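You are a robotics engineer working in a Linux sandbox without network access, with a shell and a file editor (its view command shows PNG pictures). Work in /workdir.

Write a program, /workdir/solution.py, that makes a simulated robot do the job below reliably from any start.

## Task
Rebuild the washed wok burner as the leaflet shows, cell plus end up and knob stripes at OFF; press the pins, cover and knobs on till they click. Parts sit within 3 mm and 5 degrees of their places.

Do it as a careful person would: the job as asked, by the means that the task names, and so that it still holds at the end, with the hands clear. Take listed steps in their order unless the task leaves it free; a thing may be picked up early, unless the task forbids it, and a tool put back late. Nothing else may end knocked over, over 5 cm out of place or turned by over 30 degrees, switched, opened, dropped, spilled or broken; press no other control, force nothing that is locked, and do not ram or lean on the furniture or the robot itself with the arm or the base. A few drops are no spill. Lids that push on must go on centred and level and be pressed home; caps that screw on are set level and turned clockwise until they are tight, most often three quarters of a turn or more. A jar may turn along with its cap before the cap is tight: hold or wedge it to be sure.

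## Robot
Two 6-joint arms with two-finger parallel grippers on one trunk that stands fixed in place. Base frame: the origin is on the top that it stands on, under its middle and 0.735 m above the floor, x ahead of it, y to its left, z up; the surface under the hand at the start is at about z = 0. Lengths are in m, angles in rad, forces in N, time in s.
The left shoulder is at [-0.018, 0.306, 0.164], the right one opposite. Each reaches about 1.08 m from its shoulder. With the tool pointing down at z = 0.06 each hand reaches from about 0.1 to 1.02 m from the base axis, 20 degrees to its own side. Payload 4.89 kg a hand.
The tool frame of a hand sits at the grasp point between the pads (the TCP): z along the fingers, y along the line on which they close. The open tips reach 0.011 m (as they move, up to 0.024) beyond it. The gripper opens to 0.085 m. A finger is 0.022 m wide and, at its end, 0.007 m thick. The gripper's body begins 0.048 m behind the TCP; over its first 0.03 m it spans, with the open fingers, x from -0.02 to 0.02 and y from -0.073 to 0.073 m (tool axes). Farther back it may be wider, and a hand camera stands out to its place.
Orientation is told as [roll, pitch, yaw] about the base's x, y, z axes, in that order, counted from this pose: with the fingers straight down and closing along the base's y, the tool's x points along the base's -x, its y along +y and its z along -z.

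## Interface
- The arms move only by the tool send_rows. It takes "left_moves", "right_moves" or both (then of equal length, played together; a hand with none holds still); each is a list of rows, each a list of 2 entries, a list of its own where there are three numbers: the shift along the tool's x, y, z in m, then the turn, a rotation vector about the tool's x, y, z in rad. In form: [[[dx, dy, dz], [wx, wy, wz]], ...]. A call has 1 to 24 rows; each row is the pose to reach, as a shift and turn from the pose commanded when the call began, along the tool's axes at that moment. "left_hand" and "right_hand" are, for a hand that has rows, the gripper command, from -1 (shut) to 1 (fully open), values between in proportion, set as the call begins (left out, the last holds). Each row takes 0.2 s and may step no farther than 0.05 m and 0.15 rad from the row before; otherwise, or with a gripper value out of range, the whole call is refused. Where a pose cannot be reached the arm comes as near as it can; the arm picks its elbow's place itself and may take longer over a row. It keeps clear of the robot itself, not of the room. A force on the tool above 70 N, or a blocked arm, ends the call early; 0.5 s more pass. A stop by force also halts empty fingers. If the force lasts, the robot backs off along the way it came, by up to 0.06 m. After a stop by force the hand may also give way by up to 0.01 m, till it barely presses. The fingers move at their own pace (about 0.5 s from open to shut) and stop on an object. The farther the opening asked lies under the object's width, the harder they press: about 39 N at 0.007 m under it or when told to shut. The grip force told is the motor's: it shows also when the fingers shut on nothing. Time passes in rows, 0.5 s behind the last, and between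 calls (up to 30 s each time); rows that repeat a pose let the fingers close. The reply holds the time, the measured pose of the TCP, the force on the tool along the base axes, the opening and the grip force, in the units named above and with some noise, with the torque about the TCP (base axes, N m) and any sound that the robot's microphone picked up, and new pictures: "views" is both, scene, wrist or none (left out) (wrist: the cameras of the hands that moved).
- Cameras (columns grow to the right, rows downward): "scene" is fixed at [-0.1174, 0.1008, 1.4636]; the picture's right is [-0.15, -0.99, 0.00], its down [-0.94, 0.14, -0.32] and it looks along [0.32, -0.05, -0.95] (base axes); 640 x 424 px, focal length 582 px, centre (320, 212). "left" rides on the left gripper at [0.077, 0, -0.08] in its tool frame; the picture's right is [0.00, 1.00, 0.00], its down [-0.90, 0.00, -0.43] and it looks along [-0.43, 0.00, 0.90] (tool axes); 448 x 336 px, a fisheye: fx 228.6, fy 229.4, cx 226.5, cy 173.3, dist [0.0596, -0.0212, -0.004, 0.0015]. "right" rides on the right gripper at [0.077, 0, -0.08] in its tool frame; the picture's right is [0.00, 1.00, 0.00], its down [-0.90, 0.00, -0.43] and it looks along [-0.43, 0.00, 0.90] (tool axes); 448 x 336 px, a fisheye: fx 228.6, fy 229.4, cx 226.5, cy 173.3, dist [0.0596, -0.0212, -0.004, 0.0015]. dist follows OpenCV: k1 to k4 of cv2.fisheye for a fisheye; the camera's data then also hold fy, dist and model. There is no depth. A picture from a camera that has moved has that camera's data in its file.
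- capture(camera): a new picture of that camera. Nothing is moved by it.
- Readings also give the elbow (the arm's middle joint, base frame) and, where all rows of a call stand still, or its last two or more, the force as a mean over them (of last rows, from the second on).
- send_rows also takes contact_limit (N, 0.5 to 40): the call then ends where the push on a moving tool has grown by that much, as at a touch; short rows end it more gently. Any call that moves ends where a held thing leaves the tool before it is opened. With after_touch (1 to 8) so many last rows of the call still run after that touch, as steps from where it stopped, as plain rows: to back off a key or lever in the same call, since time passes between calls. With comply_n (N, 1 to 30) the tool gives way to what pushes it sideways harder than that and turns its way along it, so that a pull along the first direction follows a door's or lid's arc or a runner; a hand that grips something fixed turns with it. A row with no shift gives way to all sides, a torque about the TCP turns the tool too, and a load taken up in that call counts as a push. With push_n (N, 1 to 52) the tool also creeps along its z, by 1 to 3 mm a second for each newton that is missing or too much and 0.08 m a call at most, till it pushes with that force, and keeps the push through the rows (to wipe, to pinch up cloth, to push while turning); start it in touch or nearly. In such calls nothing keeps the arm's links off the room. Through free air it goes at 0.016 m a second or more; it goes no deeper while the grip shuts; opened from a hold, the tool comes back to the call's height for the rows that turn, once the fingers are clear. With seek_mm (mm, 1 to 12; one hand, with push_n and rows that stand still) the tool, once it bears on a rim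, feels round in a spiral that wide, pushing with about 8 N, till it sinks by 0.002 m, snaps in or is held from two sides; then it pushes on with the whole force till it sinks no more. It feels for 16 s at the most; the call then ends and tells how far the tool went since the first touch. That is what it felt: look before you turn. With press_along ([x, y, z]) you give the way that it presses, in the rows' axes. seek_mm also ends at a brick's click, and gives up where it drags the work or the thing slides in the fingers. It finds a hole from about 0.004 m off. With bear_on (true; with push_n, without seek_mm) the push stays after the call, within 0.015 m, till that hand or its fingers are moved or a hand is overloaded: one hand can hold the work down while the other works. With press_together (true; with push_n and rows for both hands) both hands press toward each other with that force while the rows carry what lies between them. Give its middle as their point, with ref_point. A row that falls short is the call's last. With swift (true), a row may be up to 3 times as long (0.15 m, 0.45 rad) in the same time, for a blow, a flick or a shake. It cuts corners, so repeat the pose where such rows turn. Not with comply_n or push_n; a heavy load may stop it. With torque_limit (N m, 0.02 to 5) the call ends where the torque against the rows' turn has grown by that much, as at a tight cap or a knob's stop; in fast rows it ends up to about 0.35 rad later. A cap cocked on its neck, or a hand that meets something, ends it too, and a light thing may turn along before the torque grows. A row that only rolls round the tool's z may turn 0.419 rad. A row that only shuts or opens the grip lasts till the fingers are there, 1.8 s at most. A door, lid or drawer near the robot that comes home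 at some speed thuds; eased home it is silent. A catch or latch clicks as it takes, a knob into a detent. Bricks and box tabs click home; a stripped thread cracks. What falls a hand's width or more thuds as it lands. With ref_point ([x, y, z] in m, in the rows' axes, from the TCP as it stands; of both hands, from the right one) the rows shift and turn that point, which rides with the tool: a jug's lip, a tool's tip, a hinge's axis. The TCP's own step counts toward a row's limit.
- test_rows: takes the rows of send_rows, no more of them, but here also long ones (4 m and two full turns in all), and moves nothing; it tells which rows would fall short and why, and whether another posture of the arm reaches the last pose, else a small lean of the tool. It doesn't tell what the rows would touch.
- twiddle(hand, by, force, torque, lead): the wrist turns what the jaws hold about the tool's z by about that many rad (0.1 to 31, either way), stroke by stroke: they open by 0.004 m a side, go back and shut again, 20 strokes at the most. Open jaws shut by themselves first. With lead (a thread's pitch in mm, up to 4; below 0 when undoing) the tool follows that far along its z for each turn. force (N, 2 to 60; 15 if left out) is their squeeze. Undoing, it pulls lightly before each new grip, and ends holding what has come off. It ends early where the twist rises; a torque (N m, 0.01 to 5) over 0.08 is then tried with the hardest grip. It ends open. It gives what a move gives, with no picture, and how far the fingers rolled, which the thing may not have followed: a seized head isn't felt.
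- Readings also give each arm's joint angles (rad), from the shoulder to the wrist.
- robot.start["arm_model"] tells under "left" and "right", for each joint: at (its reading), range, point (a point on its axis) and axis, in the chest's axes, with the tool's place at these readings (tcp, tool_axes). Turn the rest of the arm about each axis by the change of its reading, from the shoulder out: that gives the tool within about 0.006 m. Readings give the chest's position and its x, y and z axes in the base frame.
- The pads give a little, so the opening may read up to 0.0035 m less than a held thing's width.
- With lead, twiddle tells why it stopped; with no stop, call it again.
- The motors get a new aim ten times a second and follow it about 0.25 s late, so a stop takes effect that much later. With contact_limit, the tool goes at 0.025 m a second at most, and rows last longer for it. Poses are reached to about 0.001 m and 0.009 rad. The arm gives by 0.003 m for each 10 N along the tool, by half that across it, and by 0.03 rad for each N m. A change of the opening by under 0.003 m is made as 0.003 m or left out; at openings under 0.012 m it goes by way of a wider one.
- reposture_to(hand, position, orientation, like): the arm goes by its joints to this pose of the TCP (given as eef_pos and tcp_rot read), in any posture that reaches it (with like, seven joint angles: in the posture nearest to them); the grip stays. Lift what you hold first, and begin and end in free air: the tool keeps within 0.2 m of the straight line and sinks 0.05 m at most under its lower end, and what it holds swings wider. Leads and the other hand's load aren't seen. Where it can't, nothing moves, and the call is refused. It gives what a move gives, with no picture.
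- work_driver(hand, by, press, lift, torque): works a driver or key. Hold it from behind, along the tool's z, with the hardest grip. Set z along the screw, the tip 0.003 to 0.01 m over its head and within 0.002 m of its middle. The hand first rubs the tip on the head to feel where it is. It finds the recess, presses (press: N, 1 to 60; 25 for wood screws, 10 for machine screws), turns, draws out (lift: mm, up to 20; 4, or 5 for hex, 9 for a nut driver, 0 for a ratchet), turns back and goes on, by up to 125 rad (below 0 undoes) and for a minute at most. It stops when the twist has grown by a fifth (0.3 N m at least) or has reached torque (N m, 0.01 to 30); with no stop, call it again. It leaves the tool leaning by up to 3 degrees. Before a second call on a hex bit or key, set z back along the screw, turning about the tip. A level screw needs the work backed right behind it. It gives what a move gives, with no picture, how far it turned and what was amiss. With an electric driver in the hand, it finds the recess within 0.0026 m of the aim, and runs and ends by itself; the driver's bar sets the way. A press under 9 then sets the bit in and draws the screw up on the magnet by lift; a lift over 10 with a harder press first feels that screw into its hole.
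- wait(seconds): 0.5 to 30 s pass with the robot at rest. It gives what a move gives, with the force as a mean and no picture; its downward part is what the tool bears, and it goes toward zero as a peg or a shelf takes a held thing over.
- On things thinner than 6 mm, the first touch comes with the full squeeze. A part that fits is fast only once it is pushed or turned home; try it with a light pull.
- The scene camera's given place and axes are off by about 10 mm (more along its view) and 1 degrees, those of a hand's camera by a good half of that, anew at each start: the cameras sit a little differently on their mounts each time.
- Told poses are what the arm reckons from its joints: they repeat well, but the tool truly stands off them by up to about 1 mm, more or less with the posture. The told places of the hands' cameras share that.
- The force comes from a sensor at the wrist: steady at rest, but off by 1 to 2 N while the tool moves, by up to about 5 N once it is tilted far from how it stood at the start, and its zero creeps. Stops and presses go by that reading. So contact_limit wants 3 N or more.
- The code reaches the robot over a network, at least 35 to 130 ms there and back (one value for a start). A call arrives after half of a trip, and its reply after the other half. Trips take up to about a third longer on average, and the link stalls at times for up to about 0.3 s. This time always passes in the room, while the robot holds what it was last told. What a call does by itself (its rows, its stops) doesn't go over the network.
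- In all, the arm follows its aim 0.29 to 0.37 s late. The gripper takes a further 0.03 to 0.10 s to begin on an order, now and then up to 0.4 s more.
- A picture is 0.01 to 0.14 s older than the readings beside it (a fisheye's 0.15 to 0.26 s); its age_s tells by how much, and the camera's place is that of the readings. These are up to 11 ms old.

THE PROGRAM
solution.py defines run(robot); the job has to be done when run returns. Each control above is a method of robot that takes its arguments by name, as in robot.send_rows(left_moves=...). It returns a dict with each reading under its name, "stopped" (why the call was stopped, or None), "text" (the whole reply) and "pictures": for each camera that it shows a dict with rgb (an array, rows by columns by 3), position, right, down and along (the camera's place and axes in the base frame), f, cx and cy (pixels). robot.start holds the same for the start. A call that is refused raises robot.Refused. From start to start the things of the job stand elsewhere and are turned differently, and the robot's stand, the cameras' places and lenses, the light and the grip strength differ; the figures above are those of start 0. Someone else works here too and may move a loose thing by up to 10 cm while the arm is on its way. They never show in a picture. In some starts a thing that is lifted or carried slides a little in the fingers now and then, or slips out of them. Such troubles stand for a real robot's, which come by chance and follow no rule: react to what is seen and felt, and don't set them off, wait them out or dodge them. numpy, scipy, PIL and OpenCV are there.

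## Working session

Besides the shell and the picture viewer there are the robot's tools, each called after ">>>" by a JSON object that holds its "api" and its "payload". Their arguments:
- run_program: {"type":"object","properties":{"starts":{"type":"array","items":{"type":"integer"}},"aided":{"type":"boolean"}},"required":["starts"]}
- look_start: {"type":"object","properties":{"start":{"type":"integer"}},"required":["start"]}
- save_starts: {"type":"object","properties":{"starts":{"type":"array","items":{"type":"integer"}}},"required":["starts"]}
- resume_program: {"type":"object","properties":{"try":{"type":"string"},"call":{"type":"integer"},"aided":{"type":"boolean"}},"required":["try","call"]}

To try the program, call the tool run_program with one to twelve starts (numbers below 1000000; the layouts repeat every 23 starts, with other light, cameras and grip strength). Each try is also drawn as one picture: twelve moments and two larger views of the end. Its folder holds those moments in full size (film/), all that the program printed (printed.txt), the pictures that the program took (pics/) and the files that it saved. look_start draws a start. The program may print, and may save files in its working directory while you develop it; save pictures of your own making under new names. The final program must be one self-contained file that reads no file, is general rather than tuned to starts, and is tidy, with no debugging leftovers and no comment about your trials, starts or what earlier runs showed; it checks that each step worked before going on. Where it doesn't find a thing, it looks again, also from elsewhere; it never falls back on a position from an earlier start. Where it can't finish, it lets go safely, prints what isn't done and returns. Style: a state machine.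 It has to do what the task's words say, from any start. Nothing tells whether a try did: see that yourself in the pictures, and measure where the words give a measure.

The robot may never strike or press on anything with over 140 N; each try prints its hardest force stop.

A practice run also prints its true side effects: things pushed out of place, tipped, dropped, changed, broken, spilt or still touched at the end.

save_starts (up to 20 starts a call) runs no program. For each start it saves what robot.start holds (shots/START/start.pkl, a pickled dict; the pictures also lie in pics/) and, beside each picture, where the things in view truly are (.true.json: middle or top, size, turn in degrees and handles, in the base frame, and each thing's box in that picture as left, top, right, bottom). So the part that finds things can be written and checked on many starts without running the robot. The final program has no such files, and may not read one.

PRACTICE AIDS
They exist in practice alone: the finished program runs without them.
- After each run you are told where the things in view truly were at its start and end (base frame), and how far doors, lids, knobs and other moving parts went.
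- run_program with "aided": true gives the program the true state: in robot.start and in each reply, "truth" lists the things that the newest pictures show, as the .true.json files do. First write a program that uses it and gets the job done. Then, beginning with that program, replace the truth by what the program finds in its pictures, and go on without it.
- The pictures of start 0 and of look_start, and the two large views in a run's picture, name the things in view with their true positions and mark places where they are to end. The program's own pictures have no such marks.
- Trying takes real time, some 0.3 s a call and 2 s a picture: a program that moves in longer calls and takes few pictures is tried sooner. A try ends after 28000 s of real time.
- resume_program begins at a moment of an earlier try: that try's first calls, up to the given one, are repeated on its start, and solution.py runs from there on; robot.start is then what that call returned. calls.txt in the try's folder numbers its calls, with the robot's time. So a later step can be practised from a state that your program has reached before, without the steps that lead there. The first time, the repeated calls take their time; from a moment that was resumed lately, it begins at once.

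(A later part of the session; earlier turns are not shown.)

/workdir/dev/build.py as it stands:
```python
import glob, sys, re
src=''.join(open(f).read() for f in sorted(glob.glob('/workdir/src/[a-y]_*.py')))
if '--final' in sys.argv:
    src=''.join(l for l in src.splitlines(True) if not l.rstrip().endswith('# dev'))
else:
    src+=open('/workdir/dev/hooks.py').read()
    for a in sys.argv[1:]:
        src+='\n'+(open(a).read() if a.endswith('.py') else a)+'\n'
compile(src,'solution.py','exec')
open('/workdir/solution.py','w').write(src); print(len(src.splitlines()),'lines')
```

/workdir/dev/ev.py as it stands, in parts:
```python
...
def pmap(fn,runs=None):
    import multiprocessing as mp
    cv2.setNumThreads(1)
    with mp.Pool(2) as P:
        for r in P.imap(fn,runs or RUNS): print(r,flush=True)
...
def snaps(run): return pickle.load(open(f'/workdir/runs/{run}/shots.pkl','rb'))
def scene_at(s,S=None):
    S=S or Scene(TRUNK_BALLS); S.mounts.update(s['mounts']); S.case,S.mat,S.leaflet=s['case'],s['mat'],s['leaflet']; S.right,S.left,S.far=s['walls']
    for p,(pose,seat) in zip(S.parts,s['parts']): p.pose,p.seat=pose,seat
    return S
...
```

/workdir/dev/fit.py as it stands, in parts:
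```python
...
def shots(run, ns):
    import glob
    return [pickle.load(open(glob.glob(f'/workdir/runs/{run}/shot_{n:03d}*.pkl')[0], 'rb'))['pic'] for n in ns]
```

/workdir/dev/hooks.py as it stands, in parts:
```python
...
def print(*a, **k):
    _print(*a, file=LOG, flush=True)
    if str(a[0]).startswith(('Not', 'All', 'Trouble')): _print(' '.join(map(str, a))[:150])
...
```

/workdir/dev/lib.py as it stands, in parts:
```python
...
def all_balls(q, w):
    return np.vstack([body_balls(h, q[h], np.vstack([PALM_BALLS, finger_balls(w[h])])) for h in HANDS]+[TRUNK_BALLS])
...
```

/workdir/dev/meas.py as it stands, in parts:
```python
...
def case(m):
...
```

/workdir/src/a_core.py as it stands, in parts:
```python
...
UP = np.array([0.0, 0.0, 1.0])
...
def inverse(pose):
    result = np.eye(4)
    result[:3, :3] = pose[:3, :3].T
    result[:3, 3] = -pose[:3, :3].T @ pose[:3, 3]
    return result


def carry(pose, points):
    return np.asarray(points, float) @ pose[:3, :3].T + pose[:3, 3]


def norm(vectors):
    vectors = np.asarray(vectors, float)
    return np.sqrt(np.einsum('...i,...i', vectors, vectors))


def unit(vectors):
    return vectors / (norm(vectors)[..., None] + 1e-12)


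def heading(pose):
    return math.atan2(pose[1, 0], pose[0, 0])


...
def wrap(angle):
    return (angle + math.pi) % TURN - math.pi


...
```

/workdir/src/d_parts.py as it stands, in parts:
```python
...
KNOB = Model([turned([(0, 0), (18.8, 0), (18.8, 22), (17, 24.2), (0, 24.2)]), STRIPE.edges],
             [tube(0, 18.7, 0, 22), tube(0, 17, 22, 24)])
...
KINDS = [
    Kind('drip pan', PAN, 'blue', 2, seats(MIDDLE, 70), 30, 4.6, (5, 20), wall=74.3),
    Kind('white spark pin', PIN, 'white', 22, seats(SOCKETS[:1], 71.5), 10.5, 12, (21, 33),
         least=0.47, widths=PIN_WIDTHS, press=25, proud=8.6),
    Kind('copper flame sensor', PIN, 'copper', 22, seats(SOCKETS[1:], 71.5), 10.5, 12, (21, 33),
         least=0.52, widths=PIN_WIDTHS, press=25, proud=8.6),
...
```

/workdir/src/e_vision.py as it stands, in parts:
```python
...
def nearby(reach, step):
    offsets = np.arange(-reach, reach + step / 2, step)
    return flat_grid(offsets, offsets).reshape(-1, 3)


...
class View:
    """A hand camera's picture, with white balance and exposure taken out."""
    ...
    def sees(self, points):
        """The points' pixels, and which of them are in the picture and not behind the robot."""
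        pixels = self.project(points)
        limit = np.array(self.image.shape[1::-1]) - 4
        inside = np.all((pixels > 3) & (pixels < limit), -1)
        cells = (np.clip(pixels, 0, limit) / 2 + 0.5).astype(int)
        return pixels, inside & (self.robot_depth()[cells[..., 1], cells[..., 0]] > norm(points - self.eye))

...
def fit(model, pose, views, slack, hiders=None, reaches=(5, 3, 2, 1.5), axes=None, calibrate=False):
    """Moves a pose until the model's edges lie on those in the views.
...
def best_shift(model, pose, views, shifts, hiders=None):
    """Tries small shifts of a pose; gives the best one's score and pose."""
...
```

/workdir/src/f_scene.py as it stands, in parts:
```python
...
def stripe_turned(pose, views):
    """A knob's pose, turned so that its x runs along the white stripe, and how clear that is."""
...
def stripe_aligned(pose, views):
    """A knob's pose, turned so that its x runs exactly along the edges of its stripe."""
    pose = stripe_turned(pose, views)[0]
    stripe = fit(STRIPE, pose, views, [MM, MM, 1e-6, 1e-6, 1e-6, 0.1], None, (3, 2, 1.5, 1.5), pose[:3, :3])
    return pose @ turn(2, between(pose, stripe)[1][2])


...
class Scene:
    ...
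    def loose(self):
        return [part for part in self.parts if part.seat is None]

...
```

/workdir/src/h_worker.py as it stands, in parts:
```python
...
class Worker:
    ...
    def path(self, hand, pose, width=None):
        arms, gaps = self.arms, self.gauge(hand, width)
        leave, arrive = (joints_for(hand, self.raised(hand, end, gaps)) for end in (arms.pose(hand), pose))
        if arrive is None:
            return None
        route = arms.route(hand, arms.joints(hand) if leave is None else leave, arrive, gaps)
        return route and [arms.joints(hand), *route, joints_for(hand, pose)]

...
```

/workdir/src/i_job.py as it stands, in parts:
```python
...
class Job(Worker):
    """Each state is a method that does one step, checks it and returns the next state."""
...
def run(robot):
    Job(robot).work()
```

```bash
cd /workdir; cat > dev/t_knob.py <<'EOF'
exec(open('/workdir/dev/ev.py').read())
def f(run):
    SS=snaps(run); n=next((i for i,s in enumerate(SS) if s['parts'][14][1] is not None or s['parts'][15][1] is not None),None)
    if n is None: return run
    S=scene_at(SS[-1]); out=run[4:]
    for seat in KINDS[-1].seats:
        res=[]
        for i,s in list(enumerate(SS))[n-1:]:
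            if s['state'] not in('check','inspect'): continue
            if s['pic']['rgb'].ndim<3: s['pic']['rgb']=cv2.imdecode(s['pic']['rgb'],1)
            v=View(s['pic'],s['hand'],S.mounts,all_balls(s['q'],s['w'])); P=S.case@seat
            if not v.sees(carry(P,nearby(.016,.016)+.024*UP))[1].all(): continue
            P=fit(KNOB,best_shift(KNOB,P,[v],nearby(.004,.001))[1],[v],[.002,.002,1e-6,1e-6,1e-6,1e-6]); 
            if stripe_turned(P,[v])[1]<0.1: continue
            Q=stripe_aligned(P,[v]); e=carry(inverse(P),v.eye)
            res.append(f'{math.degrees(wrap(heading(Q)-heading(S.case))):.1f}@{norm(e)*100:.0f}/{math.degrees(math.acos(unit(e)[2])):.0f}')
        out+='  | '+' '.join(res)
    return out
pmap(f,[os.path.basename(os.path.dirname(x)) for x in sorted(glob.glob(f'/workdir/runs/{sys.argv[1]}_*/shots.pkl'))])
EOF
export OMP_NUM_THREADS=1 OPENBLAS_NUM_THREADS=1; python3 dev/t_knob.py 020
```

```text
start152  | 0.4@16/26 5.2@21/51 1.5@24/49  | 0.9@15/32 0.9@22/44 1.5@28/51
start153  |   | 75.4@14/37
start154  | 0.2@16/48 0.8@15/36 1.2@20/37 -25.9@34/67 1.4@29/53  | -0.3@16/39 -3.3@25/49 72.7@41/71 -0.8@29/54 -5.5@32/55
start155  | -154.3@15/27 -0.7@17/2 -0.5@19/22 -0.0@17/34 3.1@25/39 6.9@23/50  | 0.1@17/3 -1.1@19/43 -0.0@22/28 0.2@18/34
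start156  | -108.7@17/35 0.1@18/12 1.1@24/45 0.4@38/63 -0.8@23/42  | 0.4@15/26 -0.9@24/45 65.1@37/69 -5.6@26/50
start157  | 0.2@18/28 0.4@23/27 9.3@28/55 -0.5@36/63 -7.3@28/59  | -0.1@17/12 0.9@24/47 38.0@38/64
start158  | 0.6@18/28 0.4@18/19 -2.8@23/43  | -0.2@18/20 -1.0@21/27 -12.4@28/54
start159  | -99.6@15/28 -0.7@16/45 -0.6@15/38  | 0.2@19/1 -0.9@18/49
start160  | 0.1@16/36 -0.1@18/20 1.4@23/57 -33.6@30/66 -1.2@26/56  | 124.5@13/45 122.9@14/19 -0.7@17/18 -1.8@23/57 74.7@36/70 -4.3@29/61
start161  | -0.3@17/4 0.6@18/28 -0.0@19/27 23.0@28/59 -7.6@31/61  | -0.1@17/20 2.4@22/50 -26.1@36/66
start162  | 1.0@18/27 0.8@19/41 0.1@26/42 -19.0@33/63 -0.4@22/31  | -0.4@17/34 -6.5@30/49 -0.4@26/36 -6.3@27/45
start163  | 0.5@16/26 1.2@25/43 -0.9@38/67 2.8@31/67 0.4@18/11  | 44.0@14/44 -38.2@16/24 -0.3@16/26 -1.7@26/46 -131.6@40/68 0.1@29/66
```

```bash
cd /workdir; python3 dev/build.py --final; cp solution.py old/final_a.py; md5sum solution.py; grep -n "open(\|pickle\|import \|print(" solution.py; grep -n "#" solution.py | grep -v "# -----" | cut -c1-140
```

```text
2334 lines
89215e95b27d7c5e96590589afcdd4ef  solution.py
6:import copy
7:import functools
8:import itertools
9:import math
10:from dataclasses import dataclass, replace
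12:import cv2
13:import numpy as np
14:from scipy.ndimage import maximum_filter
15:from scipy.spatial.transform import Rotation
1956:                print(f'Trouble with the {self.part.kind.name if self.part else "survey"}: {trouble}')
2159:        print('All parts are in place.')
2187:                print('Trouble while stopping:', trouble)
2188:        print('Not done:', ', '.join(part.kind.name for part in self.scene.loose()) or 'taking the hands away')
270:GIVE = 0.0003          # m that the arm gives for each N along the tool
415:# An edge sample is five vectors: its place, its direction, the normals of its two faces and,
416:# in the fifth, whether it shows when both faces are turned to the eye.
516:# The case's frame stands on the table under the brass post, with x from the knobs to the burner.
608:    colour: str           # what it looks like in the slice at the height below
610:    seats: list           # where it belongs, in the case's frame
611:    entry: float          # how far it goes in from the first place where it can catch
612:    thickness: float      # between the pads
613:    band: tuple           # from which height to which the pads may hold it
614:    wall: float = 0       # how far from its axis the pads hold it
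616:    least: float = 0.57   # the share of its outline that must show for it to count as found
617:    painted: float = 99   # how far up its colour reaches
618:    widths: tuple = ()    # where else it can be pinched: about which point, in which direction, how wide
619:    press: float = 0      # the push in N that clicks it home
620:    proud: float = 2.5    # how high over its seat it may come to rest when it is in
621:    homes: tuple = ()     # where the mat has a place for it, in the mat's frame
1185:    pose: np.ndarray = None      # None while it isn't known to lie anywhere
1186:    seat: np.ndarray = None      # in the case's frame, once it sits there
1187:    last: np.ndarray = None      # the point at which it went missing
1188:    troubles: int = 0            # how often there was no way to grip it
1571:    hold: np.ndarray       # the tool's pose in the part's frame
1572:    width: float           # between the pads when they hold the part
1574:    goal: np.ndarray       # where the part is to be put
1938:CHANCE_MATCH = 0.42    # the share of an outline that other things' edges may bear out
1962:    # States that find things
2017:    # States that move a part
2161:    # States that deal with trouble
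2190:    # The steps that the states are made of
```

>>> {"api": "run_program", "payload": {"starts": [164,165,166,167,168,169,170,171,172,173,174,175]}}

```text
start 164: the program ran to its end; ended at 665 s after 375 calls; force stops 0; side effects: none; picture: runs/022_start164/film.png
truly, at the start (base frame, m): wok burner case middle [0.307, -0.034, 0.05], turned 91.0 degrees; blue drip pan middle [0.409, 0.282, 0.01], turned -90.0 degrees; burner head middle [0.214, 0.189, 0.022], turned 52.0 degrees; brass flame ring middle [0.03, 0.225, 0.008], turned -177.0 degrees; brass centre burner middle [0.401, -0.332, 0.019], turned -86.0 degrees; red cell middle [0.395, -0.394, 0.039], turned -98.0 degrees; wok support arm middle [0.501, -0.256, 0.04], turned -8.0 degrees; wok support arm middle [0.494, -0.303, 0.04], turned -8.0 degrees; wok support arm middle [0.487, -0.351, 0.04], turned -8.0 degrees; wok support arm middle [0.481, -0.398, 0.04], turned -8.0 degrees; wok support arm middle [0.474, -0.446, 0.04], turned -8.0 degrees; chrome bezel middle [0.327, -0.228, 0.02], turned -98.0 degrees; chrome bezel middle [0.317, -0.299, 0.02], turned -98.0 degrees; cell cover middle [0.198, -0.458, 0.011], turned -106.0 degrees; white spark pin middle [0.563, -0.26, 0.03], turned 159.0 degrees; black gas knob middle [0.321, -0.399, 0.02], turned -31.0 degrees
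truly, at the end (base frame, m): wok burner case middle [0.307, -0.034, 0.05], turned 91.0 degrees; blue drip pan middle [0.273, -0.035, 0.08], turned -101.0 degrees; burner head middle [0.272, -0.034, 0.092], turned 35.0 degrees; brass flame ring middle [0.273, -0.035, 0.1], turned -179.0 degrees; brass centre burner middle [0.272, -0.035, 0.117], turned -85.0 degrees; wok support arm middle [0.242, 0.054, 0.102], turned 109.0 degrees; wok support arm middle [0.179, -0.037, 0.102], turned -179.0 degrees; wok support arm middle [0.347, 0.021, 0.102], turned 37.0 degrees; wok support arm middle [0.245, -0.125, 0.102], turned -108.0 degrees; wok support arm middle [0.35, -0.089, 0.102], turned -35.0 degrees; chrome bezel middle [0.43, -0.017, 0.075], turned -120.0 degrees; chrome bezel middle [0.428, 0.06, 0.075], turned -74.0 degrees; cell cover middle [0.426, -0.13, 0.086], turned -73.0 degrees; white spark pin middle [0.292, -0.093, 0.093], turned -172.0 degrees; black gas knob middle [0.429, -0.017, 0.091], turned 91.0 degrees; copper flame sensor middle [0.29, 0.024, 0.093], turned -93.0 degrees
All parts are in place.

start 165: the program ran to its end; ended at 729 s after 402 calls; force stops 0; side effects: none; picture: runs/022_start165/film.png
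truly, at the start (base frame, m): wok burner case middle [0.357, -0.139, 0.05], turned -90.0 degrees; blue drip pan middle [0.388, 0.21, 0.01], turned -87.0 degrees; burner head middle [0.179, 0.127, 0.022], turned 57.0 degrees; brass flame ring middle [0.18, 0.324, 0.008], turned -173.0 degrees; brass centre burner middle [0.307, -0.415, 0.019], turned -110.0 degrees; red cell middle [0.328, -0.495, 0.039], turned -90.0 degrees; wok support arm middle [0.414, -0.344, 0.04], turned 0.0 degrees; wok support arm middle [0.414, -0.392, 0.04], turned 0.0 degrees; wok support arm middle [0.414, -0.44, 0.04], turned 0.0 degrees; wok support arm middle [0.414, -0.488, 0.04], turned 0.0 degrees; wok support arm middle [0.414, -0.536, 0.04], turned 0.0 degrees; chrome bezel middle [0.238, -0.34, 0.02], turned -90.0 degrees; chrome bezel middle [0.238, -0.412, 0.02], turned -90.0 degrees; cell cover middle [0.496, -0.377, 0.016], turned -7.0 degrees; white spark pin middle [0.166, -0.554, 0.022], turned 140.0 degrees; black gas knob middle [0.238, -0.48, 0.02], turned -55.0 degrees
truly, at the end (base frame, m): wok burner case middle [0.357, -0.139, 0.05], turned -90.0 degrees; blue drip pan middle [0.393, -0.138, 0.08], turned -119.0 degrees; burner head middle [0.392, -0.14, 0.092], turned 21.0 degrees; brass flame ring middle [0.392, -0.14, 0.1], turned 138.0 degrees; brass centre burner middle [0.392, -0.141, 0.117], turned -55.0 degrees; wok support arm middle [0.42, -0.229, 0.102], turned -72.0 degrees; wok support arm middle [0.316, -0.194, 0.102], turned -144.0 degrees; wok support arm middle [0.316, -0.083, 0.102], turned 144.0 degrees; wok support arm middle [0.421, -0.05, 0.102], turned 72.0 degrees; wok support arm middle [0.486, -0.139, 0.102], turned 0.0 degrees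; chrome bezel middle [0.235, -0.23, 0.075], turned -90.0 degrees; chrome bezel middle [0.235, -0.154, 0.075], turned 43.0 degrees; cell cover middle [0.24, -0.041, 0.086], turned 47.0 degrees; white spark pin middle [0.373, -0.081, 0.093], turned 113.0 degrees; black gas knob middle [0.235, -0.154, 0.091], turned -90.0 degrees; copper flame sensor middle [0.373, -0.198, 0.093], turned -4.0 degrees
Trouble with the knob: it is no longer where it was
All parts are in place.

start 166: the program ran to its end; ended at 662 s after 379 calls; force stops 0; side effects: none; picture: runs/022_start166/film.png
truly, at the start (base frame, m): wok burner case middle [0.353, -0.035, 0.05], turned -90.0 degrees; blue drip pan middle [0.395, 0.222, 0.01], turned -90.0 degrees; burner head middle [0.095, 0.141, 0.022], turned 119.0 degrees; brass flame ring middle [0.172, 0.315, 0.008], turned 109.0 degrees; brass centre burner middle [0.328, -0.345, 0.019], turned -90.0 degrees; red cell middle [0.328, -0.395, 0.039], turned -90.0 degrees; wok support arm middle [0.414, -0.244, 0.04], turned 0.0 degrees; wok support arm middle [0.414, -0.292, 0.04], turned 0.0 degrees; wok support arm middle [0.414, -0.34, 0.04], turned 0.0 degrees; wok support arm middle [0.414, -0.388, 0.04], turned 0.0 degrees; wok support arm middle [0.414, -0.436, 0.04], turned 0.0 degrees; chrome bezel middle [0.238, -0.24, 0.02], turned -90.0 degrees; chrome bezel middle [0.238, -0.312, 0.02], turned -90.0 degrees; cell cover middle [0.305, -0.219, 0.019], turned 151.0 degrees; white spark pin middle [0.477, -0.379, 0.03], turned 0.0 degrees; black gas knob middle [0.238, -0.38, 0.02], turned -55.0 degrees
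truly, at the end (base frame, m): wok burner case middle [0.353, -0.035, 0.05], turned -90.0 degrees; blue drip pan middle [0.388, -0.036, 0.08], turned -123.0 degrees; burner head middle [0.388, -0.035, 0.092], turned 138.0 degrees; brass flame ring middle [0.388, -0.035, 0.1], turned 67.0 degrees; brass centre burner middle [0.388, -0.035, 0.117], turned -73.0 degrees; wok support arm middle [0.483, -0.035, 0.102], turned 0.0 degrees; wok support arm middle [0.417, 0.055, 0.102], turned 72.0 degrees; wok support arm middle [0.418, -0.125, 0.102], turned -72.0 degrees; wok support arm middle [0.312, -0.091, 0.102], turned -144.0 degrees; wok support arm middle [0.312, 0.02, 0.102], turned 144.0 degrees; chrome bezel middle [0.231, -0.05, 0.075], turned -104.0 degrees; chrome bezel middle [0.231, -0.128, 0.075], turned -88.0 degrees; cell cover middle [0.236, 0.063, 0.086], turned 157.0 degrees; white spark pin middle [0.369, 0.024, 0.093], turned -72.0 degrees; black gas knob middle [0.231, -0.127, 0.091], turned -91.0 degrees; black gas knob middle [0.231, -0.05, 0.091], turned -90.0 degrees
All parts are in place.

start 167: the program ran to its end; ended at 661 s after 376 calls; force stops 0; side effects: none; picture: runs/022_start167/film.png
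truly, at the start (base frame, m): wok burner case middle [0.297, 0.066, 0.05], turned -94.0 degrees; blue drip pan middle [0.428, 0.35, 0.01], turned -90.0 degrees; burner head middle [0.173, 0.288, 0.022], turned -101.0 degrees; brass flame ring middle [0.225, 0.493, 0.008], turned -60.0 degrees; brass centre burner middle [0.27, -0.219, 0.019], turned -66.0 degrees; red cell middle [0.28, -0.293, 0.039], turned -92.0 degrees; wok support arm middle [0.371, -0.145, 0.04], turned -2.0 degrees; wok support arm middle [0.37, -0.193, 0.04], turned -2.0 degrees; wok support arm middle [0.368, -0.241, 0.04], turned -2.0 degrees; wok support arm middle [0.367, -0.289, 0.04], turned -2.0 degrees; wok support arm middle [0.365, -0.337, 0.04], turned -2.0 degrees; chrome bezel middle [0.196, -0.135, 0.02], turned -92.0 degrees; chrome bezel middle [0.193, -0.207, 0.02], turned -92.0 degrees; cell cover middle [0.513, -0.395, 0.011], turned 115.0 degrees; white spark pin middle [0.518, -0.155, 0.022], turned -176.0 degrees; black gas knob middle [0.191, -0.275, 0.02], turned -57.0 degrees
truly, at the end (base frame, m): wok burner case middle [0.297, 0.066, 0.05], turned -94.0 degrees; blue drip pan middle [0.332, 0.063, 0.08], turned -95.0 degrees; burner head middle [0.332, 0.063, 0.092], turned -113.0 degrees; brass flame ring middle [0.332, 0.063, 0.1], turned -160.0 degrees; brass centre burner middle [0.332, 0.063, 0.117], turned -40.0 degrees; red cell middle [0.187, 0.172, 0.059], turned -62.0 degrees; wok support arm middle [0.426, 0.057, 0.102], turned -3.0 degrees; wok support arm middle [0.26, 0.124, 0.102], turned 140.0 degrees; wok support arm middle [0.354, -0.028, 0.102], turned -76.0 degrees; wok support arm middle [0.252, 0.013, 0.102], turned -148.0 degrees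; wok support arm middle [0.368, 0.15, 0.102], turned 68.0 degrees; chrome bezel middle [0.17, -0.017, 0.075], turned -79.0 degrees; chrome bezel middle [0.175, 0.06, 0.075], turned -20.0 degrees; cell cover middle [0.187, 0.172, 0.086], turned -123.0 degrees; white spark pin middle [0.317, 0.123, 0.093], turned -137.0 degrees; black gas knob middle [0.169, -0.017, 0.091], turned -94.0 degrees
All parts are in place.

start 168: the program ran to its end; ended at 722 s after 405 calls; force stops 0; side effects: none; picture: runs/022_start168/film.png
truly, at the start (base frame, m): wok burner case middle [0.357, 0.061, 0.05], turned -89.0 degrees; blue drip pan middle [0.421, 0.361, 0.01], turned -90.0 degrees; burner head middle [0.216, 0.359, 0.022], turned 31.0 degrees; brass flame ring middle [0.278, 0.575, 0.008], turned -70.0 degrees; brass centre burner middle [0.333, -0.259, 0.019], turned -94.0 degrees; red cell middle [0.329, -0.309, 0.039], turned -94.0 degrees; wok support arm middle [0.426, -0.165, 0.04], turned -4.0 degrees; wok support arm middle [0.423, -0.213, 0.04], turned -4.0 degrees; wok support arm middle [0.419, -0.261, 0.04], turned -4.0 degrees; wok support arm middle [0.416, -0.309, 0.04], turned -4.0 degrees; wok support arm middle [0.412, -0.356, 0.04], turned -4.0 degrees; chrome bezel middle [0.251, -0.148, 0.02], turned -94.0 degrees; chrome bezel middle [0.246, -0.22, 0.02], turned -94.0 degrees; cell cover middle [0.274, -0.36, 0.019], turned 176.0 degrees; white spark pin middle [0.326, -0.367, 0.03], turned -7.0 degrees; black gas knob middle [0.241, -0.287, 0.02], turned -59.0 degrees
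truly, at the end (base frame, m): wok burner case middle [0.357, 0.061, 0.05], turned -89.0 degrees; blue drip pan middle [0.393, 0.062, 0.08], turned -96.0 degrees; burner head middle [0.392, 0.062, 0.092], turned 0.0 degrees; brass flame ring middle [0.392, 0.061, 0.1], turned -128.0 degrees; brass centre burner middle [0.392, 0.061, 0.117], turned -64.0 degrees; wok support arm middle [0.486, 0.063, 0.102], turned 1.0 degrees; wok support arm middle [0.42, 0.152, 0.102], turned 73.0 degrees; wok support arm middle [0.316, 0.005, 0.102], turned -143.0 degrees; wok support arm middle [0.314, 0.117, 0.102], turned 145.0 degrees; wok support arm middle [0.423, -0.028, 0.102], turned -71.0 degrees; chrome bezel middle [0.236, -0.033, 0.075], turned -88.0 degrees; chrome bezel middle [0.234, 0.044, 0.075], turned -73.0 degrees; cell cover middle [0.238, 0.157, 0.086], turned -150.0 degrees; white spark pin middle [0.372, 0.12, 0.093], turned 64.0 degrees; black gas knob middle [0.235, 0.044, 0.091], turned -89.0 degrees; copper flame sensor middle [0.374, 0.003, 0.093], turned -28.0 degrees
Trouble with the support arm: the hand was stopped: stopped in row 5 (right hand): the held thing left the tool; the commanded pose is now the measured one
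All parts are in place.

start 169: the program ran to its end; ended at 899 s after 476 calls; force stops 0; side effects: none; picture: runs/022_start169/film.png
truly, at the start (base frame, m): wok burner case middle [0.352, 0.163, 0.05], turned -96.0 degrees; blue drip pan middle [0.419, 0.475, 0.01], turned -86.0 degrees; burner head middle [0.231, 0.387, 0.022], turned -96.0 degrees; brass flame ring middle [0.203, 0.576, 0.008], turned 45.0 degrees; brass centre burner middle [0.328, -0.145, 0.019], turned -90.0 degrees; red cell middle [0.328, -0.195, 0.039], turned -90.0 degrees; wok support arm middle [0.414, -0.044, 0.04], turned 0.0 degrees; wok support arm middle [0.414, -0.092, 0.04], turned 0.0 degrees; wok support arm middle [0.414, -0.14, 0.04], turned 0.0 degrees; wok support arm middle [0.414, -0.188, 0.04], turned 0.0 degrees; wok support arm middle [0.414, -0.236, 0.04], turned 0.0 degrees; chrome bezel middle [0.238, -0.04, 0.02], turned -90.0 degrees; chrome bezel middle [0.238, -0.112, 0.02], turned -90.0 degrees; cell cover middle [0.538, -0.076, 0.011], turned -176.0 degrees; white spark pin middle [0.187, -0.285, 0.022], turned 30.0 degrees; black gas knob middle [0.238, -0.18, 0.02], turned -55.0 degrees
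truly, at the end (base frame, m): wok burner case middle [0.352, 0.163, 0.05], turned -96.0 degrees; blue drip pan middle [0.387, 0.159, 0.08], turned 160.0 degrees; burner head middle [0.387, 0.16, 0.092], turned -115.0 degrees; brass flame ring middle [0.387, 0.159, 0.1], turned -61.0 degrees; brass centre burner middle [0.387, 0.159, 0.117], turned -63.0 degrees; wok support arm middle [0.481, 0.149, 0.102], turned -5.0 degrees; wok support arm middle [0.425, 0.246, 0.102], turned 66.0 degrees; wok support arm middle [0.305, 0.111, 0.102], turned -150.0 degrees; wok support arm middle [0.407, 0.066, 0.102], turned -78.0 degrees; wok support arm middle [0.317, 0.222, 0.102], turned 138.0 degrees; chrome bezel middle [0.222, 0.083, 0.075], turned -82.0 degrees; chrome bezel middle [0.23, 0.159, 0.075], turned -111.0 degrees; cell cover middle [0.246, 0.272, 0.086], turned 25.0 degrees; white spark pin middle [0.374, 0.22, 0.093], turned 114.0 degrees; black gas knob middle [0.222, 0.083, 0.091], turned -96.0 degrees; copper flame sensor middle [0.363, 0.103, 0.093], turned 107.0 degrees
Trouble with the drip pan: the left arm was stopped on its way: stopped in row 8 (left hand): the held thing left the tool; the commanded pose is now the measured one
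Trouble with the cell cover: the left arm was stopped on its way: stopped in row 6 (left hand): the held thing left the tool; the commanded pose is now the measured one
Trouble with the bezel: the hand was stopped: stopped in row 5 (left hand): the held thing left the tool; the commanded pose is now the measured one
All parts are in place.

start 170: the program ran to its end; ended at 696 s after 393 calls; force stops 0; side effects: none; picture: runs/022_start170/film.png
truly, at the start (base frame, m): wok burner case middle [0.327, 0.067, 0.05], turned -85.0 degrees; blue drip pan middle [0.428, 0.35, 0.01], turned -90.0 degrees; burner head middle [0.17, 0.303, 0.022], turned 109.0 degrees; brass flame ring middle [0.243, 0.479, 0.008], turned -95.0 degrees; brass centre burner middle [0.324, -0.239, 0.019], turned -89.0 degrees; red cell middle [0.325, -0.289, 0.039], turned -89.0 degrees; wok support arm middle [0.409, -0.137, 0.04], turned 1.0 degrees; wok support arm middle [0.41, -0.185, 0.04], turned 1.0 degrees; wok support arm middle [0.41, -0.233, 0.04], turned 1.0 degrees; wok support arm middle [0.411, -0.281, 0.04], turned 1.0 degrees; wok support arm middle [0.412, -0.329, 0.04], turned 1.0 degrees; chrome bezel middle [0.233, -0.135, 0.02], turned -89.0 degrees; chrome bezel middle [0.234, -0.207, 0.02], turned -89.0 degrees; cell cover middle [0.375, -0.476, 0.011], turned 123.0 degrees; white spark pin middle [0.494, -0.105, 0.022], turned 5.0 degrees; black gas knob middle [0.243, -0.315, 0.02], turned 25.0 degrees
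truly, at the end (base frame, m): wok burner case middle [0.327, 0.067, 0.05], turned -85.0 degrees; blue drip pan middle [0.361, 0.07, 0.08], turned -129.0 degrees; burner head middle [0.361, 0.07, 0.092], turned 92.0 degrees; brass flame ring middle [0.361, 0.07, 0.1], turned -178.0 degrees; brass centre burner middle [0.362, 0.07, 0.117], turned -70.0 degrees; wok support arm middle [0.456, 0.077, 0.102], turned 5.0 degrees; wok support arm middle [0.384, 0.162, 0.102], turned 76.0 degrees; wok support arm middle [0.289, 0.008, 0.102], turned -139.0 degrees; wok support arm middle [0.397, -0.017, 0.102], turned -67.0 degrees; wok support arm middle [0.281, 0.12, 0.102], turned 149.0 degrees; chrome bezel middle [0.213, -0.034, 0.075], turned -70.0 degrees; chrome bezel middle [0.207, 0.043, 0.075], turned -41.0 degrees; cell cover middle [0.202, 0.156, 0.086], turned -129.0 degrees; white spark pin middle [0.338, 0.127, 0.093], turned 23.0 degrees; black gas knob middle [0.206, 0.043, 0.091], turned -86.0 degrees; copper flame sensor middle [0.347, 0.01, 0.093], turned 128.0 degrees
All parts are in place.

start 171: the program ran to its end; ended at 740 s after 398 calls; force stops 0; side effects: none; picture: runs/022_start171/film.png
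truly, at the start (base frame, m): wok burner case middle [0.33, 0.101, 0.05], turned -90.0 degrees; blue drip pan middle [0.374, 0.396, 0.01], turned -92.0 degrees; burner head middle [0.183, 0.336, 0.022], turned 94.0 degrees; brass flame ring middle [0.193, 0.535, 0.008], turned -177.0 degrees; brass centre burner middle [0.337, -0.197, 0.019], turned -89.0 degrees; red cell middle [0.337, -0.247, 0.039], turned -89.0 degrees; wok support arm middle [0.422, -0.095, 0.04], turned 1.0 degrees; wok support arm middle [0.422, -0.143, 0.04], turned 1.0 degrees; wok support arm middle [0.423, -0.191, 0.04], turned 1.0 degrees; wok support arm middle [0.423, -0.239, 0.04], turned 1.0 degrees; wok support arm middle [0.424, -0.287, 0.04], turned 1.0 degrees; chrome bezel middle [0.246, -0.093, 0.02], turned -89.0 degrees; chrome bezel middle [0.246, -0.165, 0.02], turned -89.0 degrees; cell cover middle [0.095, -0.055, 0.011], turned 162.0 degrees; white spark pin middle [0.345, -0.37, 0.022], turned 37.0 degrees; black gas knob middle [0.278, -0.234, 0.02], turned 80.0 degrees
truly, at the end (base frame, m): wok burner case middle [0.33, 0.102, 0.05], turned -90.0 degrees; blue drip pan middle [0.366, 0.103, 0.08], turned -108.0 degrees; burner head middle [0.365, 0.102, 0.092], turned 67.0 degrees; brass flame ring middle [0.365, 0.102, 0.1], turned 77.0 degrees; brass centre burner middle [0.365, 0.102, 0.117], turned -57.0 degrees; wok support arm middle [0.395, 0.013, 0.102], turned -71.0 degrees; wok support arm middle [0.394, 0.191, 0.102], turned 73.0 degrees; wok support arm middle [0.46, 0.103, 0.102], turned 1.0 degrees; wok support arm middle [0.29, 0.046, 0.102], turned -143.0 degrees; wok support arm middle [0.289, 0.156, 0.102], turned 145.0 degrees; chrome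 bezel middle [0.209, 0.085, 0.075], turned -47.0 degrees; chrome bezel middle [0.209, 0.008, 0.075], turned -87.0 degrees; cell cover middle [0.213, 0.199, 0.086], turned -151.0 degrees; white spark pin middle [0.346, 0.16, 0.093], turned 111.0 degrees; black gas knob middle [0.209, 0.086, 0.091], turned -90.0 degrees; copper flame sensor middle [0.347, 0.043, 0.093], turned 108.0 degrees
Trouble with the support arm: the hand was stopped: stopped in row 5 (left hand): the held thing left the tool; the commanded pose is now the measured one
All parts are in place.

start 172: the program ran to its end; ended at 735 s after 399 calls; force stops 0; side effects: none; picture: runs/022_start172/film.png
truly, at the start (base frame, m): wok burner case middle [0.351, 0.175, 0.05], turned -88.0 degrees; blue drip pan middle [0.428, 0.45, 0.01], turned -90.0 degrees; burner head middle [0.242, 0.394, 0.022], turned 5.0 degrees; brass flame ring middle [0.239, 0.565, 0.008], turned -91.0 degrees; brass centre burner middle [0.328, -0.145, 0.019], turned -90.0 degrees; red cell middle [0.328, -0.195, 0.039], turned -90.0 degrees; wok support arm middle [0.414, -0.044, 0.04], turned 0.0 degrees; wok support arm middle [0.414, -0.092, 0.04], turned 0.0 degrees; wok support arm middle [0.414, -0.14, 0.04], turned 0.0 degrees; wok support arm middle [0.414, -0.188, 0.04], turned 0.0 degrees; wok support arm middle [0.414, -0.236, 0.04], turned 0.0 degrees; chrome bezel middle [0.238, -0.04, 0.02], turned -90.0 degrees; chrome bezel middle [0.238, -0.112, 0.02], turned -90.0 degrees; cell cover middle [0.633, 0.085, 0.011], turned -144.0 degrees; white spark pin middle [0.379, -0.264, 0.03], turned 168.0 degrees; black gas knob middle [0.393, -0.338, 0.012], turned 178.0 degrees
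truly, at the end (base frame, m): wok burner case middle [0.351, 0.175, 0.05], turned -88.0 degrees; blue drip pan middle [0.386, 0.176, 0.08], turned -133.0 degrees; burner head middle [0.386, 0.176, 0.092], turned -33.0 degrees; brass flame ring middle [0.386, 0.176, 0.1], turned 180.0 degrees; brass centre burner middle [0.386, 0.176, 0.117], turned -59.0 degrees; wok support arm middle [0.48, 0.179, 0.102], turned 2.0 degrees; wok support arm middle [0.308, 0.228, 0.102], turned 146.0 degrees; wok support arm middle [0.311, 0.118, 0.102], turned -142.0 degrees; wok support arm middle [0.418, 0.088, 0.102], turned -70.0 degrees; wok support arm middle [0.412, 0.266, 0.102], turned 74.0 degrees; chrome bezel middle [0.233, 0.079, 0.075], turned -87.0 degrees; chrome bezel middle [0.23, 0.156, 0.075], turned -102.0 degrees; cell cover middle [0.23, 0.269, 0.086], turned -126.0 degrees; black gas knob middle [0.232, 0.078, 0.091], turned -87.0 degrees; copper flame sensor middle [0.369, 0.117, 0.093], turned -159.0 degrees; black gas knob middle [0.229, 0.155, 0.091], turned -87.0 degrees
All parts are in place.

start 173: the program ran to its end; ended at 2345 s after 699 calls; force stops 0; side effects: none; picture: runs/022_start173/film.png
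truly, at the start (base frame, m): wok burner case middle [0.34, 0.059, 0.05], turned -91.0 degrees; blue drip pan middle [0.42, 0.348, 0.01], turned -93.0 degrees; burner head middle [0.192, 0.285, 0.022], turned 2.0 degrees; brass flame ring middle [0.224, 0.463, 0.008], turned -165.0 degrees; brass centre burner middle [0.328, -0.245, 0.019], turned -90.0 degrees; red cell middle [0.328, -0.295, 0.039], turned -90.0 degrees; wok support arm middle [0.414, -0.144, 0.04], turned 0.0 degrees; wok support arm middle [0.414, -0.192, 0.04], turned 0.0 degrees; wok support arm middle [0.414, -0.24, 0.04], turned 0.0 degrees; wok support arm middle [0.414, -0.288, 0.04], turned 0.0 degrees; wok support arm middle [0.414, -0.336, 0.04], turned 0.0 degrees; chrome bezel middle [0.238, -0.14, 0.02], turned -90.0 degrees; chrome bezel middle [0.238, -0.212, 0.02], turned -90.0 degrees; white spark pin middle [0.323, -0.366, 0.03], turned 142.0 degrees; black gas knob middle [0.254, -0.298, 0.02], turned 180.0 degrees; copper flame sensor middle [0.431, -0.394, 0.022], turned -24.0 degrees
truly, at the end (base frame, m): wok burner case middle [0.34, 0.059, 0.05], turned -91.0 degrees; blue drip pan middle [0.375, 0.059, 0.08], turned -111.0 degrees; burner head middle [0.374, 0.059, 0.092], turned -26.0 degrees; brass flame ring middle [0.374, 0.058, 0.1], turned 161.0 degrees; brass centre burner middle [0.373, 0.059, 0.117], turned -57.0 degrees; red cell middle [0.328, -0.302, 0.039], turned -89.0 degrees; wok support arm middle [0.318, -0.097, 0.019], turned 174.0 degrees; wok support arm middle [0.299, 0.116, 0.102], turned 143.0 degrees; wok support arm middle [0.297, 0.004, 0.102], turned -144.0 degrees; wok support arm middle [0.405, 0.148, 0.102], turned 71.0 degrees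; wok support arm middle [0.47, 0.058, 0.102], turned -1.0 degrees; chrome bezel middle [0.236, -0.149, 0.02], turned -89.0 degrees; chrome bezel middle [0.237, -0.221, 0.02], turned -89.0 degrees; cell cover middle [0.043, -0.216, 0.011], turned -13.0 degrees; white spark pin middle [0.357, 0.117, 0.093], turned -124.0 degrees; black gas knob middle [0.255, -0.306, 0.02], turned -179.0 degrees
Trouble with the support arm: the left arm was stopped on its way: stopped in row 7 (left hand): the held thing left the tool; the commanded pose is now the measured one
Trouble with the support arm: there is no way to grip it
Trouble with the support arm: there is no way to grip it
Trouble with the support arm: there is no way to grip it
Trouble with the support arm: there is no way to grip it
Trouble with the support arm: there is no way to grip it
Trouble with the support arm: there is no way to grip it
Trouble with the support arm: there is no way to grip it
Trouble with the support arm: there is no way to grip it
Trouble with the support arm: there is no way to grip it
Trouble with the support arm: there is no way to grip it
Not done: support arm, cell, cell cover, bezel, bezel, knob, knob

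start 174: the program ran to its end; ended at 865 s after 454 calls; force stops 0; side effects: none; picture: runs/022_start174/film.png
truly, at the start (base frame, m): wok burner case middle [0.33, 0.166, 0.05], turned -94.0 degrees; blue drip pan middle [0.417, 0.489, 0.01], turned -91.0 degrees; burner head middle [0.233, 0.389, 0.022], turned -98.0 degrees; brass flame ring middle [0.148, 0.574, 0.008], turned 68.0 degrees; brass centre burner middle [0.328, -0.145, 0.019], turned -90.0 degrees; red cell middle [0.328, -0.195, 0.039], turned -90.0 degrees; wok support arm middle [0.414, -0.044, 0.04], turned 0.0 degrees; wok support arm middle [0.414, -0.092, 0.04], turned 0.0 degrees; wok support arm middle [0.414, -0.14, 0.04], turned 0.0 degrees; wok support arm middle [0.414, -0.188, 0.04], turned 0.0 degrees; wok support arm middle [0.414, -0.236, 0.04], turned 0.0 degrees; chrome bezel middle [0.238, -0.04, 0.02], turned -90.0 degrees; chrome bezel middle [0.238, -0.112, 0.02], turned -90.0 degrees; cell cover middle [0.467, -0.371, 0.011], turned 158.0 degrees; white spark pin middle [0.419, -0.284, 0.022], turned 21.0 degrees; black gas knob middle [0.238, -0.18, 0.02], turned -55.0 degrees
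truly, at the end (base frame, m): wok burner case middle [0.33, 0.166, 0.05], turned -94.0 degrees; blue drip pan middle [0.365, 0.164, 0.08], turned 174.0 degrees; burner head middle [0.365, 0.165, 0.092], turned -104.0 degrees; brass flame ring middle [0.365, 0.164, 0.1], turned -60.0 degrees; brass centre burner middle [0.365, 0.165, 0.117], turned -62.0 degrees; wok support arm middle [0.459, 0.157, 0.102], turned -4.0 degrees; wok support arm middle [0.293, 0.224, 0.102], turned 140.0 degrees; wok support arm middle [0.401, 0.252, 0.102], turned 68.0 degrees; wok support arm middle [0.388, 0.072, 0.102], turned -76.0 degrees; wok support arm middle [0.285, 0.114, 0.102], turned -148.0 degrees; chrome bezel middle [0.208, 0.161, 0.075], turned -67.0 degrees; chrome bezel middle [0.201, 0.084, 0.075], turned -80.0 degrees; cell cover middle [0.221, 0.273, 0.086], turned -151.0 degrees; white spark pin middle [0.35, 0.224, 0.093], turned 61.0 degrees; black gas knob middle [0.207, 0.16, 0.091], turned -94.0 degrees; copper flame sensor middle [0.342, 0.107, 0.093], turned -17.0 degrees
Trouble with the drip pan: the left arm was stopped on its way: stopped in row 4 (left hand): the held thing left the tool; the commanded pose is now the measured one
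Trouble with the burner head: the right arm was stopped on its way: stopped in row 5 (right hand): the held thing left the tool; the commanded pose is now the measured one
Trouble with the flame ring: the hand was stopped: stopped in row 5 (left hand): the held thing left the tool; the commanded pose is now the measured one
All parts are in place.

start 175: the program ran to its end; ended at 991 s after 497 calls; force stops 0; side effects: none; picture: runs/022_start175/film.png
truly, at the start (base frame, m): wok burner case middle [0.344, 0.17, 0.05], turned -86.0 degrees; blue drip pan middle [0.412, 0.484, 0.01], turned -88.0 degrees; burner head middle [0.23, 0.423, 0.022], turned -92.0 degrees; brass flame ring middle [0.169, 0.611, 0.008], turned -126.0 degrees; brass centre burner middle [0.349, -0.145, 0.019], turned -92.0 degrees; red cell middle [0.337, -0.205, 0.039], turned 128.0 degrees; wok support arm middle [0.439, -0.048, 0.04], turned -2.0 degrees; wok support arm middle [0.437, -0.096, 0.04], turned -2.0 degrees; wok support arm middle [0.435, -0.144, 0.04], turned -2.0 degrees; wok support arm middle [0.434, -0.192, 0.04], turned -2.0 degrees; wok support arm middle [0.432, -0.24, 0.04], turned -2.0 degrees; chrome bezel middle [0.264, -0.037, 0.02], turned -92.0 degrees; chrome bezel middle [0.261, -0.109, 0.02], turned -92.0 degrees; cell cover middle [0.406, -0.366, 0.011], turned 109.0 degrees; white spark pin middle [0.502, -0.062, 0.03], turned -99.0 degrees; black gas knob middle [0.27, -0.184, 0.02], turned 52.0 degrees
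truly, at the end (base frame, m): wok burner case middle [0.344, 0.17, 0.05], turned -86.0 degrees; blue drip pan middle [0.379, 0.172, 0.08], turned -146.0 degrees; burner head middle [0.379, 0.173, 0.092], turned -101.0 degrees; brass flame ring middle [0.379, 0.172, 0.1], turned 102.0 degrees; brass centre burner middle [0.379, 0.172, 0.117], turned -58.0 degrees; wok support arm middle [0.473, 0.179, 0.102], turned 4.0 degrees; wok support arm middle [0.307, 0.111, 0.102], turned -140.0 degrees; wok support arm middle [0.402, 0.263, 0.102], turned 76.0 degrees; wok support arm middle [0.298, 0.222, 0.102], turned 149.0 degrees; wok support arm middle [0.415, 0.085, 0.102], turned -68.0 degrees; chrome bezel middle [0.23, 0.069, 0.075], turned -117.0 degrees; chrome bezel middle [0.223, 0.146, 0.075], turned -84.0 degrees; cell cover middle [0.22, 0.259, 0.086], turned 161.0 degrees; black gas knob middle [0.223, 0.146, 0.091], turned -85.0 degrees; copper flame sensor middle [0.364, 0.112, 0.093], turned 90.0 degrees; black gas knob middle [0.229, 0.069, 0.091], turned -85.0 degrees
Trouble with the drip pan: it did not go in
Trouble with the support arm: the left arm was stopped on its way: stopped in row 7 (left hand): the held thing left the tool; the commanded pose is now the measured one
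Trouble with the support arm: the left arm was stopped on its way: stopped in row 8 (left hand): the held thing left the tool; the commanded pose is now the measured one
Trouble with the cell: it is no longer where it was
Trouble with the bezel: the left arm was stopped on its way: stopped in row 7 (left hand): the held thing left the tool; the commanded pose is now the measured one
All parts are in place.
```

View /workdir/runs/022_start173/film.png

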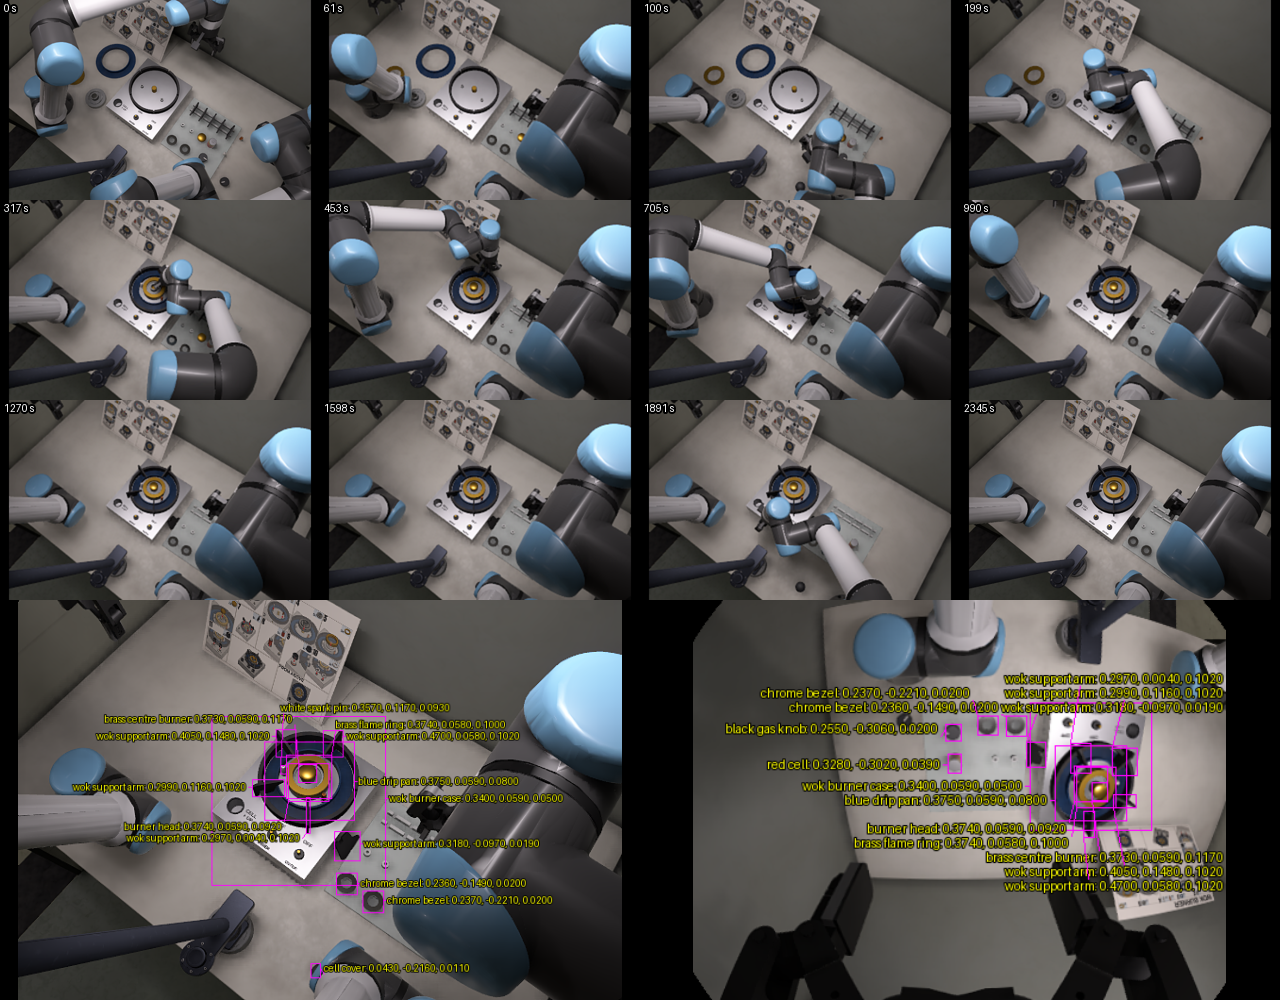

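```bash
cd /workdir; ls runs/022_start173; ls runs/022_start173/pics | tail -3; ls runs/022_start173/pics | wc -l; grep -n "left the tool\|push_n" runs/022_start173/calls.txt | cut -c1-200 | tail -20; tail -3 runs/022_start173/calls.txt | cut -c1-200
```

```text
calls.txt
film
film.png
pics
printed.txt
solution.py
759_right.png
761_right.json
761_right.png
560
697 2334.3 s send_rows
698 2334.4 s capture
699 2344.7 s send_rows
```

```bash
cd /workdir; awk '{if (NR>1) print $1,$2-p; p=$2}' runs/022_start173/calls.txt | awk '$2>12{printf "%s(%d) ",$1,$2}'; echo; sed -n '255,290p' runs/022_start173/calls.txt | tr '\n' ';' | sed 's/ s send_rows/ m/g; s/ s capture/ c/g'; echo; cat dev/x_drop.py | head -30; ls runs/022_start173/pics | sed -n '200,260p' | grep png | tr '\n' ' '
```

```text
50(17) 69(15) 141(16) 171(17) 199(28) 284(15) 300(16) 317(20) 333(23) 337(13) 339(32) 356(34) 392(35) 400(35) 405(35) 408(35) 430(21) 455(29) 461(33) 467(23) 484(29) 502(21) 507(32) 511(23) 529(18) 556(32) 593(28) 596(35) 601(34) 611(35) 616(35) 621(34) 642(28) 646(35) 673(33) 694(25) 
255 519.1 m;256 519.1 c;257 524.2 m;258 529.8 m;259 530.7 m;260 530.7 c;261 531.8 m;262 533.9 m;263 534.0 c;264 535.5 m;265 537.2 m;266 537.2 c;267 542.8 m;268 542.9 c;269 544.0 m;270 544.1 c;271 548.8 m;272 559.3 m;273 560.8 m;274 562.3 m;275 564.0 m;276 564.1 c;277 565.9 m;278 568.5 m;279 568.6 c;280 571.4 m;281 571.5 c;282 574.9 m;283 574.9 c;284 590.1 m;285 590.2 c;286 593.6 m;287 593.7 c;288 602.0 m;289 602.0 c;290 603.4 m;
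# opens the fingers after the lift, once for each listed part, to practise finding and righting fallen parts
DROPPED = {}
_watch = Job.watch
def watch(self):
    name = self.part.kind.name; key = next((k for k in DROP if k in name), None)
    if STATE[0] == 'take' and key and DROPPED.get(name, 0) < DROP[key]:
        DROPPED[name] = DROPPED.get(name, 0) + 1; a, h = self.arms, self.plan.hand; p = a.pose(h); d = np.random.default_rng(int(a.reply['t'] * 10)).normal(0, 0.008, 3) * [1, 1, 0]
        a.send(h, [shift(*d) @ p, shift(*2 * d) @ p], width=min(OPEN, self.plan.width + 0.02)); print('Trouble made: dropped', name)
        self.all_setbacks -= 1
        raise Trouble('dropped')
    return _watch(self)
Job.watch = watch
302_left.png 305_left.png 307_left.png 309_left.png 316_left.png 319_left.png 321_left.png 323_left.png 326_left.png 328_left.png 330_left.png 336_left.png 338_left.png 340_left.png 343_left.png 346_left.png 348_left.png 354_left.png 356_left.png 359_left.png 361_left.png 363_left.png 365_left.png 372_left.png 374_left.png 376_left.png 379_left.png 381_left.png 383_left.png 386_left.png 388_left.png 
```

```bash
cd /workdir; cat > dev/x_resume.py <<'EOF'
# marks the first SEATED parts as seated, and stops once STOP_AT parts are
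_init = Job.__init__
def init(self, robot):
    _init(self, robot)
    for part, seat in list(zip(self.scene.parts, [s for k in KINDS for s in k.seats]))[:SEATED]: part.seat = seat
Job.__init__ = init
_choose = Job.choose
def choose(self):
    if 16 - len(self.scene.loose()) + 1 > STOP_AT or self.setbacks >= STOP_SETBACKS: print('All done here', self.setbacks); raise SystemExit
    return _choose(self)
Job.choose = choose
EOF
python3 - <<'EOF'
import re
s=open('/workdir/dev/x_resume.py').read().replace("16 - len(self.scene.loose()) + 1 > STOP_AT","sum(p.seat is not None for p in self.scene.parts) >= STOP_AT")
open('/workdir/dev/x_resume.py','w').write(s)
EOF
python3 dev/build.py dev/x_resume.py "SEATED=10; STOP_AT=11; STOP_SETBACKS=4"
```

```text
2431 lines
```

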